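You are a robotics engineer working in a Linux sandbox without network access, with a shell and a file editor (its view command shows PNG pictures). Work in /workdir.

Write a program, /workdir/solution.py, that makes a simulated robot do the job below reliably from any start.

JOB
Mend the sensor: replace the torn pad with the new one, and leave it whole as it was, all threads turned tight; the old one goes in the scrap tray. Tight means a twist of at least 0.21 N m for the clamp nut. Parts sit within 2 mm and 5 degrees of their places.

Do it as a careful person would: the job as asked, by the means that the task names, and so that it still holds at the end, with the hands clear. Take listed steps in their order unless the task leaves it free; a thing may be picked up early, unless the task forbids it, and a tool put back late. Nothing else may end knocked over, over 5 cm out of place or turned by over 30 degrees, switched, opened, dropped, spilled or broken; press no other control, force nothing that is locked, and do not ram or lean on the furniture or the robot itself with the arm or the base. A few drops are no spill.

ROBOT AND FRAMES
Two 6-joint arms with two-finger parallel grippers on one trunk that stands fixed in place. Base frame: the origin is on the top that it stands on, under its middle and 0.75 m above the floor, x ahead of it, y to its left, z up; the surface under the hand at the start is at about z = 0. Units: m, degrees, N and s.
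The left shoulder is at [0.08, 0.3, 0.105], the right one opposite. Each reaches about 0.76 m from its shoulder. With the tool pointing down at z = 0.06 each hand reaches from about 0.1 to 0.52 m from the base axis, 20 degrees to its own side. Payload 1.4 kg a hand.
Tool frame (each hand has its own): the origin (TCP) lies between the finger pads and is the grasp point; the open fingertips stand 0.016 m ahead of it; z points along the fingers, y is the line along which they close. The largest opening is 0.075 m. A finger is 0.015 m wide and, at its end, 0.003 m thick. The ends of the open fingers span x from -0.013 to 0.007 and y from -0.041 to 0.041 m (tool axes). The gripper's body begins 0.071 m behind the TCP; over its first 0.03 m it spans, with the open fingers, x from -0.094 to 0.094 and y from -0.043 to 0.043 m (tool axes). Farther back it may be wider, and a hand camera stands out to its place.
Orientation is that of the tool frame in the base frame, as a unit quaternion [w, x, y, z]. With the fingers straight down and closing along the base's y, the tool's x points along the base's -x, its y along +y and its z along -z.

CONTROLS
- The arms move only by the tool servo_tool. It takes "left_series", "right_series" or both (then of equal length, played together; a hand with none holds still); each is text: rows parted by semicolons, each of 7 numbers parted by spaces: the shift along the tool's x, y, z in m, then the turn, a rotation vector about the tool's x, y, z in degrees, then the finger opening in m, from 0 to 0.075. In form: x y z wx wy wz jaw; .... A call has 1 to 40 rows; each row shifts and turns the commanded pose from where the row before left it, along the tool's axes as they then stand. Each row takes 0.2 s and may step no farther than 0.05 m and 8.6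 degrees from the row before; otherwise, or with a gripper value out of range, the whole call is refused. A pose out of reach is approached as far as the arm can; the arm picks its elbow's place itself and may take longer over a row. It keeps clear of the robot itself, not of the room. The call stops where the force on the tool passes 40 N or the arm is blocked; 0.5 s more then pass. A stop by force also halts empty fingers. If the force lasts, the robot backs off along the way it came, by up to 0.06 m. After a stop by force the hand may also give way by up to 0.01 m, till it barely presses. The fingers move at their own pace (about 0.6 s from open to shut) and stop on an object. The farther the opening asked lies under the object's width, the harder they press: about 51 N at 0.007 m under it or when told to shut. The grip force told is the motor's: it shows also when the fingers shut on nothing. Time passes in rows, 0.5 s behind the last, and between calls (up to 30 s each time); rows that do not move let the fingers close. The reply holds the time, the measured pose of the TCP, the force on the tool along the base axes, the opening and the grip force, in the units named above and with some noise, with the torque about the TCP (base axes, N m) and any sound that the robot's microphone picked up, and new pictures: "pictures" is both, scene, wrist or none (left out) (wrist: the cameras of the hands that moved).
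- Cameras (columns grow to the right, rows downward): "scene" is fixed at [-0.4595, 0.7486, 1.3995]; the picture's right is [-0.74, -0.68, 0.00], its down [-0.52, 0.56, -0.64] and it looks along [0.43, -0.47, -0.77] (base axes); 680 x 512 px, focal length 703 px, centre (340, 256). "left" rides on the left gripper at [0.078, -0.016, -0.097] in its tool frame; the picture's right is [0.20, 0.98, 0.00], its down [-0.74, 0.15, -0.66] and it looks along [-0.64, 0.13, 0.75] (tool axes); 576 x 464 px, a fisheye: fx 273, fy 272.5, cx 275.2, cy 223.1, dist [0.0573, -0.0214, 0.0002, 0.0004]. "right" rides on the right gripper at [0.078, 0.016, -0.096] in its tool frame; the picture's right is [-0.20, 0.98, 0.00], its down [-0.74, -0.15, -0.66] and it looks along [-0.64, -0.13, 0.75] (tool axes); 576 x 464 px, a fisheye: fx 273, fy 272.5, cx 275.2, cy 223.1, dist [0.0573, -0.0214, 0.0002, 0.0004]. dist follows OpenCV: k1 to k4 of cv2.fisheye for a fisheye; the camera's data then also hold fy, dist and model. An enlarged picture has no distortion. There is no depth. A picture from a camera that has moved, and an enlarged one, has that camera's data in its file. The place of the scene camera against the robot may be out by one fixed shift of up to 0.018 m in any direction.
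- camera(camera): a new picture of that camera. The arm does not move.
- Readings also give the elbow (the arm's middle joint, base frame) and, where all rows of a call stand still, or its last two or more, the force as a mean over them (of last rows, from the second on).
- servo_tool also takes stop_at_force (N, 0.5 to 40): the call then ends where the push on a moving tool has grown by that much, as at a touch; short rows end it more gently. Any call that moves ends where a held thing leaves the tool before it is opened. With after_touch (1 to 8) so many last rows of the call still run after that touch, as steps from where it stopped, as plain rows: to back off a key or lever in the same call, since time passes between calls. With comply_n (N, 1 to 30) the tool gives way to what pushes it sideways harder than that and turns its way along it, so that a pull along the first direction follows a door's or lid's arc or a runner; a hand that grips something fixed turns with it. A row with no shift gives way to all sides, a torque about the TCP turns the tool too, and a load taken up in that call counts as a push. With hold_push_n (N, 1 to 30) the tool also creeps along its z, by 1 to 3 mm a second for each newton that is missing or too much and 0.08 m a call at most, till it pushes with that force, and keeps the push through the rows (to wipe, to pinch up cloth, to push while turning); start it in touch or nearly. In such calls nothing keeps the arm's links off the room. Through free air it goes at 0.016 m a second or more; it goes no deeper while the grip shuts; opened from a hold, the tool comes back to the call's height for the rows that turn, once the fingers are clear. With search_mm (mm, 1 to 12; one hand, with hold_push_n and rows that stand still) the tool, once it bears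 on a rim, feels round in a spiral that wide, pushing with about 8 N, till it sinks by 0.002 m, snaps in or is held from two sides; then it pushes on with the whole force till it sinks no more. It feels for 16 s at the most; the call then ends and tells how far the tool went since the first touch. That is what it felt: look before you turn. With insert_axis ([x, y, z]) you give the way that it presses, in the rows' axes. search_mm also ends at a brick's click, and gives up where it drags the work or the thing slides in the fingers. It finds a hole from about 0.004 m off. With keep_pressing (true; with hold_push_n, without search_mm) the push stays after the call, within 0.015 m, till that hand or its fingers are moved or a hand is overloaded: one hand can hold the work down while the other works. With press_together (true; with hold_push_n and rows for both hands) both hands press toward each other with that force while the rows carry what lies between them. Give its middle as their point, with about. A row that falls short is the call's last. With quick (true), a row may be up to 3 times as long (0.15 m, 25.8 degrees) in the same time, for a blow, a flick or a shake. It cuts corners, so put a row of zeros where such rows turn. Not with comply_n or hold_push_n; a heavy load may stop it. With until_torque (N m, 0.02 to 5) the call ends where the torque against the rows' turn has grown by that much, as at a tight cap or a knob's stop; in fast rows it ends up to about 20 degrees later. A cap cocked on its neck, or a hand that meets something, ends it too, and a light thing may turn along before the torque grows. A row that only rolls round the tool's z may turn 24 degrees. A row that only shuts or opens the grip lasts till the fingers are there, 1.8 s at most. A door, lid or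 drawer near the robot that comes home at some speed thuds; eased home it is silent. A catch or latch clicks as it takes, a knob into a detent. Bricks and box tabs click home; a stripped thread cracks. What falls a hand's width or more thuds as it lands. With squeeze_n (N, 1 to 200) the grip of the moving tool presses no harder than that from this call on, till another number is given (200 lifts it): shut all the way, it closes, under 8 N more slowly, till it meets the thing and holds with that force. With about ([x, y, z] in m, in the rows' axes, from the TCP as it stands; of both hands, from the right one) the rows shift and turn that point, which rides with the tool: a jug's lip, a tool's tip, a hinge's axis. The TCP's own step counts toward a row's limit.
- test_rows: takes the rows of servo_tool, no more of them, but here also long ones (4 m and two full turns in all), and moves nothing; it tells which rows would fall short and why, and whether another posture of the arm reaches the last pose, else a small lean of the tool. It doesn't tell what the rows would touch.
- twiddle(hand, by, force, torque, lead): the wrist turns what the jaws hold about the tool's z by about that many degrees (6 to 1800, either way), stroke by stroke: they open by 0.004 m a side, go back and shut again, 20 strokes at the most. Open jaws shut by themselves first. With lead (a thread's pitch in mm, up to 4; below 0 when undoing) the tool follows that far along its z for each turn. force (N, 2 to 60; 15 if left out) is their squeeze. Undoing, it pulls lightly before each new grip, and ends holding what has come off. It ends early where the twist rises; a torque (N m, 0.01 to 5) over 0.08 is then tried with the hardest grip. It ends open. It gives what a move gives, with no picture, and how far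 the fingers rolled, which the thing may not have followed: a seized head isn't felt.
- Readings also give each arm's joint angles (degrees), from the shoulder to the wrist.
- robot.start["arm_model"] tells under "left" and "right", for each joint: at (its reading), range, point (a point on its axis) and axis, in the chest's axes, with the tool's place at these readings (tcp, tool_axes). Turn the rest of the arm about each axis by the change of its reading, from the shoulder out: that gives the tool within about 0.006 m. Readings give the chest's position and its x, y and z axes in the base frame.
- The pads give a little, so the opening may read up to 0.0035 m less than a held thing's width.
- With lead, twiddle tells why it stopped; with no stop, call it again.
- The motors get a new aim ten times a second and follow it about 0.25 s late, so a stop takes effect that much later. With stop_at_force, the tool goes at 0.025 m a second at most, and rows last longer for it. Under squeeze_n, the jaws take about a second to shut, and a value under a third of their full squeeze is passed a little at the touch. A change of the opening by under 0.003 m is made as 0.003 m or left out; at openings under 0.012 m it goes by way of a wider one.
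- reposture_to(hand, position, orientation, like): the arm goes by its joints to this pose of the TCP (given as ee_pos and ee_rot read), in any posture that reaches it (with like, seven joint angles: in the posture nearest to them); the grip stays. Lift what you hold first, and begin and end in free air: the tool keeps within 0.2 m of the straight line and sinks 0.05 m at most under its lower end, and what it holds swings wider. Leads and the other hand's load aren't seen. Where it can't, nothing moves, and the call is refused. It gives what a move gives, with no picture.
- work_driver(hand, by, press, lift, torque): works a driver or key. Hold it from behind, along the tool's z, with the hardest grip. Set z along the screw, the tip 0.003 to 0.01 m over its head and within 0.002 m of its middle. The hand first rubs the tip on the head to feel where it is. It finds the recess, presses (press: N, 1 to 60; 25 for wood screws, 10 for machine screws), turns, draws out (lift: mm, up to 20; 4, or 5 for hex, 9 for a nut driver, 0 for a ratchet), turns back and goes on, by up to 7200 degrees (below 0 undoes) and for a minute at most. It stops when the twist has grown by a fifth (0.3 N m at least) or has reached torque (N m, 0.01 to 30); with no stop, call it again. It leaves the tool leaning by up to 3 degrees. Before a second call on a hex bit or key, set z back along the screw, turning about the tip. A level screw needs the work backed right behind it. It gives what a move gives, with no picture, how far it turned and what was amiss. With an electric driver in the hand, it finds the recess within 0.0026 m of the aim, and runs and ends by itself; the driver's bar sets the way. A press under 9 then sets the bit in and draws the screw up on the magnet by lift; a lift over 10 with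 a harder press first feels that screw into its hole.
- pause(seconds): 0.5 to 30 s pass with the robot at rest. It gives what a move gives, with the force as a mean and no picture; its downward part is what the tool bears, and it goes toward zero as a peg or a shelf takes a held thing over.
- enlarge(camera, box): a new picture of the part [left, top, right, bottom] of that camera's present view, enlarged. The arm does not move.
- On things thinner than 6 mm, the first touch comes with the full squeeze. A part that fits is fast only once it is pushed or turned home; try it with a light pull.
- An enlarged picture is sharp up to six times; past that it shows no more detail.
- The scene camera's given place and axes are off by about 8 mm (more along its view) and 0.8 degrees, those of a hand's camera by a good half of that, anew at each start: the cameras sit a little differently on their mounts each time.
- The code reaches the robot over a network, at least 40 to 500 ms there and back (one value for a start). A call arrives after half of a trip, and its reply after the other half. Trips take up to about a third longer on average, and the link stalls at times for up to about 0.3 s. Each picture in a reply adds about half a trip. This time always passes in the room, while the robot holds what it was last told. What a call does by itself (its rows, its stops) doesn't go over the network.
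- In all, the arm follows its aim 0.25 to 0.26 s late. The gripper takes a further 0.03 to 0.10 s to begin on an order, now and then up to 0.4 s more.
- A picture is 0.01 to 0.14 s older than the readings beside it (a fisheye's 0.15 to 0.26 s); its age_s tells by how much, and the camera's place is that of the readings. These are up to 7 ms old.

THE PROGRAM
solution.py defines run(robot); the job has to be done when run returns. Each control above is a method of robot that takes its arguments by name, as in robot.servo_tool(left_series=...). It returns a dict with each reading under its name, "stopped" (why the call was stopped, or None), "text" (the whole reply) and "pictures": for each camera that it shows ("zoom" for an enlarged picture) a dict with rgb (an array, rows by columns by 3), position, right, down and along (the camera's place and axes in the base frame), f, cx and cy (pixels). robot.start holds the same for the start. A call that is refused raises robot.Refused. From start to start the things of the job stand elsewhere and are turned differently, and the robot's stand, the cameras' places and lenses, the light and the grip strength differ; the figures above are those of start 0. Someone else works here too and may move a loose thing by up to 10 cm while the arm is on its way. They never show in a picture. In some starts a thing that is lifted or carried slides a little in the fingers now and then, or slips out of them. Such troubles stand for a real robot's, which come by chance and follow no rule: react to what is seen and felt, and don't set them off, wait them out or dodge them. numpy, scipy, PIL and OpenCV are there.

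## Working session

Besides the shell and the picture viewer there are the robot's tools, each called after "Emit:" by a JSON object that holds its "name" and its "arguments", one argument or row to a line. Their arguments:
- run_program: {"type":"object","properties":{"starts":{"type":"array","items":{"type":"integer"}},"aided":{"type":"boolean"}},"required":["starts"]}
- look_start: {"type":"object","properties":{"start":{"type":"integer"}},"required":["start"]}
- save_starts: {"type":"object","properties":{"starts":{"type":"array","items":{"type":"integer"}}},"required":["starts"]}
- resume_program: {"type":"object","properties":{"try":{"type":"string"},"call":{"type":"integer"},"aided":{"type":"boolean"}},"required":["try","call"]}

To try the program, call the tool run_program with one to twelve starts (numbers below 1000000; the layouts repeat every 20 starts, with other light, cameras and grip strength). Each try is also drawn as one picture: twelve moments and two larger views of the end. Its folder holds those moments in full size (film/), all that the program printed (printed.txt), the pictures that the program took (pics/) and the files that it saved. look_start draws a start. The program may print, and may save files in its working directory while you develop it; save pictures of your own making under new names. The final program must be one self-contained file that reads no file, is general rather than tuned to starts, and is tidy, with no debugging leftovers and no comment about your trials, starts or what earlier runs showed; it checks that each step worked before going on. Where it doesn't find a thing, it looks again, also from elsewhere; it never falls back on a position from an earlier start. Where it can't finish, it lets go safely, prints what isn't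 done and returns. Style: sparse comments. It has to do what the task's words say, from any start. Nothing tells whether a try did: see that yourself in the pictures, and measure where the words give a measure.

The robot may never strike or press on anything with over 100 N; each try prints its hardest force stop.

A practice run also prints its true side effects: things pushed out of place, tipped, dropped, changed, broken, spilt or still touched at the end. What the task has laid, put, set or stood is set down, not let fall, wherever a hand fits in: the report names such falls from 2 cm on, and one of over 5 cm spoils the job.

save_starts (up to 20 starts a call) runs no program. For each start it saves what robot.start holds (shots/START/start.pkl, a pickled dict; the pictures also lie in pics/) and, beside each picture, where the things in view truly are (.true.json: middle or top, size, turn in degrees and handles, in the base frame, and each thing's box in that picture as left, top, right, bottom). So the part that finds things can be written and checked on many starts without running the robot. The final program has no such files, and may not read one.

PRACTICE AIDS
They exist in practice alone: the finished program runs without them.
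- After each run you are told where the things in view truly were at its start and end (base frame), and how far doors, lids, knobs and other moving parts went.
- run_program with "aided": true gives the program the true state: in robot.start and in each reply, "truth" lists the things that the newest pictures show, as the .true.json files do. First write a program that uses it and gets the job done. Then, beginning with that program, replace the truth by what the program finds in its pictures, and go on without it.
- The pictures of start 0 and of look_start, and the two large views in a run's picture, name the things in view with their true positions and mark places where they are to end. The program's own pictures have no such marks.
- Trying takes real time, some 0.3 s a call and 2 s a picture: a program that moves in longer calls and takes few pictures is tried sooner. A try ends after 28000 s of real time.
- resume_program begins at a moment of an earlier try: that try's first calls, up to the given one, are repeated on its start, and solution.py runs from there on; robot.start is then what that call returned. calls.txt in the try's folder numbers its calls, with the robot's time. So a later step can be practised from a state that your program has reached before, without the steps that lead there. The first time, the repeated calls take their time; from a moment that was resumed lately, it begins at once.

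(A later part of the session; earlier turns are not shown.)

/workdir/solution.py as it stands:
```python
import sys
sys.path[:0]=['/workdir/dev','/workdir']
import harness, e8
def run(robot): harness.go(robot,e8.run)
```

```bash
cd /workdir; cat src/40_hand.py src/50_things.py
```

```text
# ---------------------------------------------------------------- one arm

JOINTS = [0, 1, 3, 4, 5, 6]
OPEN = 0.075
SLACK = np.repeat([1.5 * MM, 1.2 * DEG], 3)


class Hand:
    """Moves one arm in the frame of the table, correcting its readings by what its camera saw."""

    def __init__(self, robot, name):
        self.robot, self.name = robot, name
        start, model = robot.start, robot.start['arm_model'][name]
        chest = pose(start['chest position'], np.array(start['chest axes']).T)
        self.zero = np.radians(model['at'])[JOINTS]
        self.limits = np.radians(model['range'])[JOINTS]
        self.points = apply(chest, model['point'])[JOINTS]
        self.axes = unit(np.array(model['axis'])[JOINTS] @ chest[:3, :3].T)
        self.tool = chest @ pose(model['tcp'], Rotation.from_matrix(np.array(model['tool_axes']).T).as_matrix())
        self.base = self.points[0, :2]
        self.errors, self.offset, self.sightings = np.zeros(10), np.zeros(6), []
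        self.note(start)
        self.command, self.jaw, self.held = self.read, OPEN, None
        self.lens = Picture(start['pictures'][name])
        self.given_mount = self.mount = inv(self.read) @ self.lens.given

    def note(self, reply):
        q = reply[self.name + '_ee_rot']
        self.read = pose(reply[self.name + '_ee_pos'], Rotation.from_quat([*q[1:], q[0]]).as_matrix())
        self.width = reply[self.name + '_width']
        self.force = np.array(reply[self.name + '_contact_force'])
        self.torque = np.array(reply[self.name + '_torque'])
        return reply

    def chain(self, joints):
        """The tool's pose and the Jacobian at the TCP."""
        T, axes, points = np.eye(4), [], []
        for axis, point, turn in zip(self.axes, self.points, joints - self.zero):
            axes.append(T[:3, :3] @ axis)
            points.append(apply(T, point))
            R = cv2.Rodrigues(axis * turn)[0]
            T = T @ pose(point - R @ point, R)
        T = T @ self.tool
        return T, np.c_[np.cross(axes, T[:3, 3] - np.array(points)), axes].T

    def azimuth(self, T):
        return np.arctan2(*(T[:2, 3] - self.base)[::-1]) / DEG

    def solve(self, T):
        joints = self.zero.copy()
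        joints[0] = self.azimuth(T) * DEG * np.sign(self.axes[0, 2])
        joints[5] = wrap(heading(T) - self.azimuth(T)) * DEG * np.sign(self.axes[5, 2])
        for _ in range(30):
            now, J = self.chain(joints)
            miss = difference(T, now)
            if abs(miss).max() < 1e-6:
                return joints
            step = np.linalg.solve(J.T @ J + 1e-6 * np.eye(6), J.T @ miss)
            joints = joints + step / max(1.0, abs(step).max() / 0.4)
        return None

    def modelled(self, joints, errors):
        return pose(errors[6:9], yaw=errors[9] / DEG) @ self.chain(joints + errors[:6])[0]

    def corrected(self, joints):
        return displaced(self.modelled(joints, self.errors), self.offset)

    @property
    def pose(self):
        return self.corrected(self.solve(self.read))

    @property
    def aim(self):
        return self.corrected(self.solve(self.command))

    def joints_for(self, T):
        joints = self.solve(inv(pose(self.errors[6:9], yaw=self.errors[9] / DEG)) @ displaced(T, -self.offset))
        return None if joints is None else joints - self.errors[:6]

    def margin(self, T):
        """Degrees left to the nearest joint limit."""
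        joints = self.joints_for(T)
        if joints is None:
            return -90.0
        return min((joints - self.limits[:, 0]).min(), (self.limits[:, 1] - joints).min()) / DEG

    def leaned(self, T, angle):
        """T with the fingers swung away from the arm's base."""
        axis = apply(pose(yaw=self.azimuth(T)), [0, -1, 0])
        return displaced(T, np.r_[0, 0, 0, axis * angle * DEG])

    def command_for(self, T):
        """The command that brings the tool to T, leaning outward where the wrist cannot bend enough."""
        for _ in range(25):
            joints = self.joints_for(T)
            excess = 10.0 if joints is None else (joints[3] - self.limits[3, 1]) / DEG + 2
            if excess <= 0:
                break
            T = self.leaned(T, excess * 0.4 + 0.05)
        if self.margin(T) < 1.2:
            raise Failed('a place is out of the %s arm\'s reach' % self.name)
        return self.chain(joints)[0]

    def learn(self, picture, T, place):
        """Refit the joints' errors to a thing at a known place, seen at T; the rest becomes an offset."""
        seen = place @ inv(T) @ inv(self.mount)
        self.sightings = self.sightings[-11:] + [(picture.joints, seen)]
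        sigma = np.repeat([1 * MM, 0.35 * DEG], 3)
        prior = np.r_[[2.5 * DEG] * 6, 10 * MM, 10 * MM, 2 * MM, 1.5 * DEG]

        def misfit(errors):
            return np.concatenate([difference(tool, self.modelled(joints, errors)) / sigma
                                   for joints, tool in self.sightings] + [errors / prior])
        self.errors = least_squares(misfit, self.errors, x_scale=prior, max_nfev=4).x
        self.offset = difference(seen, self.modelled(picture.joints, self.errors))
        picture.pose = seen @ self.mount

    def send(self, commands, **options):
        """Play commanded poses as rows."""
        rows, last = [], self.command
        for T in commands:
            x, first = untwist(inv(last) @ T), last
            n = int(max(np.linalg.norm(x[:3]) / 0.045, np.linalg.norm(x[3:]) / DEG / (24 if options.get('quick') else 8.4))) + 1
            for k in range(1, n + 1):
                row = untwist(inv(last) @ first @ twist(x * k / n))
                rows.append(' '.join('%.6f' % v for v in (*row[:3], *row[3:] / DEG, self.jaw)))
                last = first @ twist(x * k / n)
        for first in range(0, len(rows), 40):
            reply = self.note(self.robot.servo_tool(**{self.name + '_series': ';'.join(rows[first:first + 40])}, **options))
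            if reply['stopped']:
                last = self.read
                break
        self.command = last
        return reply

    def line(self, start, goal, step):
        """Poses along a straight line; the wrist turns the way that its joint allows."""
        roll = wrap(heading(goal) - self.azimuth(goal)) - wrap(heading(start) - self.azimuth(start))
        roll += wrap(self.azimuth(goal) - self.azimuth(start))
        lean = untwist(inv(pose(yaw=roll) @ start) @ goal)[3:]
        shift = goal[:3, 3] - start[:3, 3]
        n = int(max(np.linalg.norm(shift) / step, np.hypot(roll, np.linalg.norm(lean) / DEG) / 7.5)) + 1
        return [pose(start[:3, 3] + shift * k, yaw=roll * k) @ pose(R=start[:3, :3]) @ twist(np.r_[0, 0, 0, lean * k])
                for k in np.arange(1, n + 1) / n]

    def follow(self, path, **options):
        return self.send([self.command_for(T) for T in path], **options)

    def move(self, *goals, step=0.035, rest=0, **options):
        """Move through free air. What the arm then lacks, beyond its slack, is booked to the command."""
        path = [self.aim]
        for T in goals:
            path += self.line(path[-1], T, step) + [T]
        reply = self.follow(path[1:] + [path[-1]] * rest, **options)
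        lag = untwist(inv(self.command) @ self.read)
        self.command = self.command @ twist(lag - np.clip(lag, -SLACK, SLACK))
        return reply

    def nudge(self, x, step=0.003, **options):
        """Shift and turn the command by x, given in the table's axes."""
        goal = displaced(self.aim, x)
        return self.follow(self.line(self.aim, goal, step) + [goal], **options)

    def settle(self, T, within=0.5 * MM, tries=6):
        """Close in on T against the joints' friction."""
        for _ in range(tries):
            x = difference(T, self.pose)
            if np.linalg.norm(x[:3]) < within and np.linalg.norm(x[3:]) < 0.3 * DEG + within * 8:
                break
            if np.linalg.norm(difference(self.aim, self.pose)[:3]) > 6 * MM:
                raise Retry('the %s hand met something' % self.name)
            self.nudge(x * 0.9)

    def feel(self, way, limit, step=2 * MM):
        """Go up (1) or down (-1) until something holds the hand back; tells whether it did."""
        start, behind = self.pose[2, 3], 0.0
        while way * (self.pose[2, 3] - start) < limit:
            z = self.pose[2, 3]
            self.nudge([0, 0, way * step, 0, 0, 0])
            behind = max(behind + step - way * (self.pose[2, 3] - z), 0.0)
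            if behind > 2.2 * MM and (-way * self.force[2] > 5 or behind > 5 * MM):
                return True
        return False

    def wiggle(self, radius, turn):
        """Rub a circle around the present aim, turning to and fro."""
        aim, phase = self.aim, np.arange(14) * np.pi / 4
        path = [displaced(aim, np.r_[radius * np.cos(a), radius * np.sin(a), 0, 0, 0, turn * DEG * np.sin(0.6 * a)]) for a in phase]
        self.follow(path + [aim, aim])

    def relax(self):
        """Take the sideways strain off what the hand holds."""
        self.nudge(difference(self.pose, self.aim) * [0.7, 0.7, 0.4, 0.5, 0.5, 0.5])

    def viewpoint(self, point, height=0.16):
        """A tool pose from which the camera has a free view of a point."""
        azimuth, distance = self.azimuth(pose(point)), np.linalg.norm(point[:2] - self.base)
        radius = np.clip(distance - 0.02, 0.17, 0.35)
        lean = np.arctan2(distance - radius + 0.08, height + 0.1 - point[2]) / DEG - 27
        return self.leaned(downward(apply(pose((*self.base, 0), yaw=azimuth), [radius, 0, height]), azimuth), max(lean, 0))

    def grip(self, jaw, rows=1, **options):
        self.jaw = jaw
        return self.send([self.command] * rows, **options)

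    def look(self, point=None, radius=None):
        """A picture from the hand's camera, enlarged to the surroundings of a point if one is given."""
        if point is None:
            data = self.robot.camera(camera=self.name)['pictures'][self.name]
        else:
            P = apply(inv(self.pose @ self.mount), point)
            half = np.clip(self.lens.f[0] * radius / np.linalg.norm(P), 50, 180)
            middle = np.clip(self.lens.project(P), half, self.lens.size - half)
            box = [int(v) for v in (*(middle - half), *(middle + half))]
            data = self.robot.enlarge(camera=self.name, box=box)['pictures']['zoom']
        return self.prepare(data)

    def prepare(self, data):
        picture = Picture(data)
        picture.joints = self.solve(picture.given @ inv(self.given_mount))
        picture.pose = self.corrected(picture.joints) @ self.mount
        for hull in (on_finger(FINGER_HULL, -1, self.width), on_finger(FINGER_HULL, 1, self.width), GRIPPER_HULL):
            picture.block(apply(inv(self.mount), np.array(hull) * MM))
        return picture

    def find_fingers(self):
        """Tell from the fingers' outlines how the camera sits on the hand."""
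        picture = self.look(apply(self.pose, [0, 0, 0.005]), 0.06)
        picture.blocked[:] = 0
        model, guess = finger_model(self.width), inv(self.given_mount)
        starts = [guess @ pose(np.array([x, y, z]) * MM)
                  for x, z in ((0, 0), (4, 4), (-4, -4), (4, -4), (-4, 4)) for y in (-4, 0, 4)]
        rough = max((Match(picture, model, T, spread(5, 5, 0.05, 0.05), (14, 7, 3)) for T in starts), key=lambda m: m.quality)
        match = Match(picture, model, rough.T, spread(3, 3, 0.3, 0.3), (4, 2, 2))
        if match.quality < 0.7:
            return False
        self.mount = inv(match.T)
        return True


# ---------------------------------------------------------------- the things

class Thing:
    """Found roughly by a template on a plan view, then exactly by its edges. Its origin is at its foot."""
    levels, yaws, view, enough = (0,), range(0, 180, 6), 0.08, 0.62
    pose, doubted = None, False

    def __init__(self, name, shape):
        self.name, self.shape = name, shape

    def middle(self, T):
        return apply(T, [0, 0, self.shape.top * 0.7])

    def candidates(self, picture):
        found = []
        for level in self.levels:
            plan = Plan(picture, level * MM + self.shape.top)
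            found += [(score, lifted(T, -self.shape.top)) for score, T in plan.peaks(self.feature(plan), self.template, self.yaws)]
        return [T for _, T in sorted(found, key=lambda item: -item[0])[:4]]

    def measure(self, picture, guess, doubt):
        """The pose in the camera's frame, or None. doubt tells how far off the guess may be (mm)."""
        T, model = inv(picture.pose) @ guess, self.model()
        pixels = doubt * MM * picture.f[0] / np.linalg.norm(T[:3, 3])
        reaches = [reach for reach in (24, 12) if reach < 1.5 * pixels] + [6, 3, 2]
        starts = [T] + [T @ pose(apply(pose(yaw=a), [0.6 * doubt * MM, 0, 0])) for a in range(45, 360, 90)]
        best = max((Match(picture, model, start, self.spread(doubt), reaches) for start in starts), key=lambda m: m.count)
        return best.T if best.quality > self.enough and best.count > 35 else None

    def spread(self, doubt):
        return spread(doubt, doubt, doubt / 3, doubt / 2)


class Tray(Thing):
    def __init__(self):
        super().__init__('scrap tray', Prism(140, 110, 8, 0, 25))

    def feature(self, plan):
        return plan.red()

    def template(self, xy):
        gap = self.shape.distance(xy) / MM
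        return gap < -2, (gap > 4) & (gap < 15)

    def measure(self, picture, guess, doubt):
        plan = Plan(picture, self.shape.top * 0.6)
        score, T = max(plan.peaks(plan.red(), self.template, self.yaws), key=lambda item: item[0], default=(0, None))
        return inv(picture.pose) @ lifted(T, -plan.height) if score > 0.55 else None


class Part(Thing):
    """A thing that is handled. grips maps the hand's turn on it to its width there (mm).

    tip is the fingertips' height over its foot, entry how far it sinks once it meets its seat (mm).
    """
    levels, turns, leans = (0, 15, 50), (0, 180), (0, -8, 8, -15, 15, -22, 22)

    def __init__(self, name, shape, seat, seated=True):
        super().__init__(name, shape)
        self.seat, self.seated, self.hold = pose(np.array(seat) * MM), seated, None

    def grasp(self, turn, lean):
        height = (self.tip + 6 * abs(np.sin(lean * DEG))) * MM
        return pose((0, 0, height), yaw=turn) @ twist([0, 0, 0, 0, lean * DEG, 0]) @ DOWN @ pose((0, 0, -TIP * MM))


class Frame(Part):
    grips, tip, squeeze, entry = {0: 54, 180: 54}, 1.5, 35, STUD_TOP - BODY_TOP

    def __init__(self):
        super().__init__('clamp frame', Prism(120, 54, 3, 0, FRAME_HEIGHT), (0, 0, BODY_TOP))

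    def model(self):
        return frame_model()

    def feature(self, plan):
        return plan.blue()

    def template(self, xy):
        gap, window = self.shape.distance(xy) / MM, Prism(42, 32, 0, 0, 0).distance(xy) / MM
        return (gap < -1) & (window > 1), (gap > 4) & (gap < 12) | (window < -3)


class Nut(Part):
    grips, tip, squeeze, entry = dict.fromkeys(range(0, 360, 30), 27), 4.0, 30, STUD_TOP - THREAD_TOP
    turns, leans, yaws, view = range(0, 360, 30), (0,), (0,), 0.07

    def __init__(self, side):
        super().__init__('clamp nut', disc(28, 0, NUT_HEIGHT), (side * STUD_X, 0, THREAD_TOP))
        self.engaged, self.tight = THREAD_TURNS, False

    def model(self):
        return nut_model()

    def feature(self, plan):
        return plan.edges()

    def template(self, xy):
        r = np.linalg.norm(xy, axis=-1) / MM
        return (abs(r - 13.8) < 0.9) + 2.0 * (abs(r - 3.1) < 0.9), abs(r - 8.5) < 2.5

    def spread(self, doubt):
        return spread(doubt, doubt, doubt, 0.01)


class Pad(Part):
    grips, tip, squeeze, entry = {0: 30, 90: 40, 180: 30, 270: 40}, 8.0, 14, BODY_TOP - POCKET_FLOOR
    view = 0.04

    def __init__(self, torn):
        super().__init__('torn pad' if torn else 'new pad', Prism(50, 40, 0, 0, PAD_HEIGHT), (0, 0, POCKET_FLOOR), torn)
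        self.torn = torn

    def candidates(self, picture):
        """Places that tile the view: the dots show only in an enlarged picture."""
        ahead = pose((*picture.pose[:2, 3], 0), yaw=np.arctan2(picture.pose[1, 2], picture.pose[0, 2]) / DEG)
        return [ahead @ pose((x, y, 0.008)) for x in (0.11, 0.0) for y in (0, -0.12, 0.12)]

    def measure(self, picture, guess, doubt):
        near = inv(picture.pose) @ guess
        for T, dots in pads_in(picture, guess[2, 3] + PAD_HEIGHT * MM, near if doubt < 5 else None):
            place = picture.pose @ T
            if self.is_torn(picture, T) == self.torn and tilt_of(place) < 40 and abs(place[2, 3] - guess[2, 3]) < 0.06:
                return T if T[:3, 0] @ near[:3, 0] > 0 else T @ pose(yaw=180)
        return None

    @staticmethod
    def is_torn(picture, T):
        """A tear shows as dark and light between the dots."""
        ij = np.moveaxis(np.mgrid[-3.5:4:0.5, -2.5:3], 0, -1)
        P = np.dstack([ij * DOT_PITCH, np.full(ij.shape[:2], PAD_HEIGHT)]) * MM
        shade = np.log(picture.sample(picture.project(apply(T, P))).mean(-1) + 10)
        return (abs(shade - np.median(shade, 1, keepdims=True))[:, 1:-1] > 0.3).sum() > 4


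class Sensor(Thing):
    view = 0.095

    def __init__(self, frame, nuts):
        super().__init__('sensor', Prism(120, 54, 3, 0, FRAME_TOP))
        self.frame, self.nuts = frame, nuts

    def model(self):
        model = base_model(bare=not self.frame.seated) + Model([], [Prism(40, 30, 3, BODY_TOP, POCKET_FLOOR + PAD_HEIGHT)])
        if self.frame.seated:
            model += frame_model(BODY_TOP, 0.4, holes=False)
        for nut in self.nuts:
            x = nut.seat[0, 3] / MM
            if not nut.seated:
                model += stud_model(FRAME_TOP if self.frame.seated else BODY_TOP, x)
            elif nut.engaged == THREAD_TURNS:
                model += nut_model(FRAME_TOP, x)
            else:
                model += Model([], [disc(29, FRAME_TOP, THREAD_TOP + NUT_HEIGHT, (x, 0))])
        return model

    def feature(self, plan):
        return plan.blue() if self.frame.seated else plan.dark()

    def template(self, xy):
        if self.frame.seated:
            return self.frame.template(xy)
        gap = self.shape.distance(xy) / MM
        return (gap < -3) & (abs(xy[..., 0]) > 0.027), (gap > 10) & (gap < 22)
```

```bash
cd /workdir; cat dev/harness.py dev/stub.sh dev/build.sh dev/dbg.py
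```

```text
"""Dev only: wraps the robot, logs every call and reply, sends prints to a file; can replay an earlier log."""
import pickle, sys, time, traceback, cv2, numpy as np, contextlib
def pack(r):
    o=dict(r); o['pictures']={}
    for k,p in (r.get('pictures') or {}).items():
        q=dict(p); q['rgb']=cv2.imencode('.png',np.ascontiguousarray(p['rgb']),[cv2.IMWRITE_PNG_COMPRESSION,1])[1]; o['pictures'][k]=q
    return o
def load(d):
    out=[]
    with open(d+'/log.pkl','rb') as f:
        while True:
            try: n,kw,r=pickle.load(f)
            except EOFError: break
            for p in r.get('pictures',{}).values(): p['rgb']=cv2.imdecode(p['rgb'],1)
            out.append((n,kw,r))
    return out
class Ended(BaseException): pass
class Proxy:
    def __init__(s,robot,script=()):
        s._r=robot; s._script=script; s.start=script[0][2] if script else robot.start
        s.Refused=robot.Refused if robot else ValueError; s._f=open('log.pkl','wb') if robot else None; s.n=0; s.clock=0
        s._log('start',{},s.start)
    def _log(s,n,kw,r):
        if s._f: pickle.dump((n,kw,pack(r)),s._f); s._f.flush()
    def __getattr__(s,n):
        def g(**kw):
            if s.n+1<len(s._script):
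                name,_,r=s._script[s.n+1]
                assert name==n,'replay differs at call %d: %s for %s'%(s.n+1,n,name)
                if s.n+2==len(s._script): print('--- live from here')
            elif s._r is None: raise Ended
            else: r=getattr(s._r,n)(**kw)
            s.n+=1; s.clock=r.get('clock',s.clock); s._log(n,kw,r); return r
        return g
def go(robot,fn,replay=None,upto=None):
    with open('out.txt','w',buffering=1) as f, contextlib.redirect_stdout(f):
        t=time.time()
        try: fn(Proxy(robot,load('/workdir/runs/'+replay)[:upto+1] if replay else ()))
        except Exception: traceback.print_exc(file=f); print('CRASH',file=sys.stderr)
        print('real %.0f s'%(time.time()-t))
#!/bin/bash
# stub.sh MODULE [RUN CALL]
A=""; [ -n "$2" ] && A=",'$2',$3"
cat > /workdir/solution.py <<F
import sys
sys.path[:0]=['/workdir/dev','/workdir']
import harness, $1
def run(robot): harness.go(robot,$1.run$A)
F
#!/bin/bash
cat /workdir/src/[0-9]*.py > /workdir/sol.py
import numpy as np, cv2
from sol import *
np.set_printoptions(precision=2,suppress=True,linewidth=170)
def show(T): x=untwist(T); return np.r_[x[:3]*1000,np.degrees(x[3:])].round(2)
def sx(x): return np.r_[x[:3]*1000,np.degrees(x[3:])].round(2)
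def truth(r,name): return [t for t in r['truth'] if t['name']==name]
def draw(*ms,k=1,blocked=True):
    pic=ms[0].picture
    im=pic.rgb.astype(np.uint8).copy()
    if blocked: cv2.drawContours(im,cv2.findContours(pic.blocked.copy(),cv2.RETR_LIST,cv2.CHAIN_APPROX_NONE)[0],-1,(90,90,0),1)
    im=cv2.resize(im,None,fx=k,fy=k,interpolation=cv2.INTER_CUBIC)
    for m in ms:
        for g,u in zip(m.good,pic.project(apply(m.T,m.rows[:,:3]))):
            cv2.circle(im,tuple(((u+.5)*k-.5).round().astype(int).tolist()),1,(0,255,0) if g else (255,0,0),-1)
    cv2.putText(im,' '.join('%.2f'%m.quality for m in ms),(5,im.shape[0]-8),0,.6,(255,255,0),1)
    return im
def sheet(ims,path='/workdir/dev/z.png',cols=3,cell=None):
    if cell: ims=[cv2.resize(i,(cell,int(i.shape[0]*cell/i.shape[1])),interpolation=cv2.INTER_AREA) for i in ims]
    h=max(i.shape[0] for i in ims); w=max(i.shape[1] for i in ims); S=np.zeros((h*((len(ims)+cols-1)//cols),w*min(cols,len(ims)),3),np.uint8)
    for k,i in enumerate(ims): S[k//cols*h:k//cols*h+i.shape[0],k%cols*w:k%cols*w+i.shape[1]]=i
    cv2.imwrite(path,S[...,::-1])
class Fake:
    def __init__(s,start): s.start=start
def brief(r): return ' | '.join(l for l in r['text'].split('\n') if not l.startswith(('chest','left_e','right_e','left_j','right_j','left joints','right joints')))
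```

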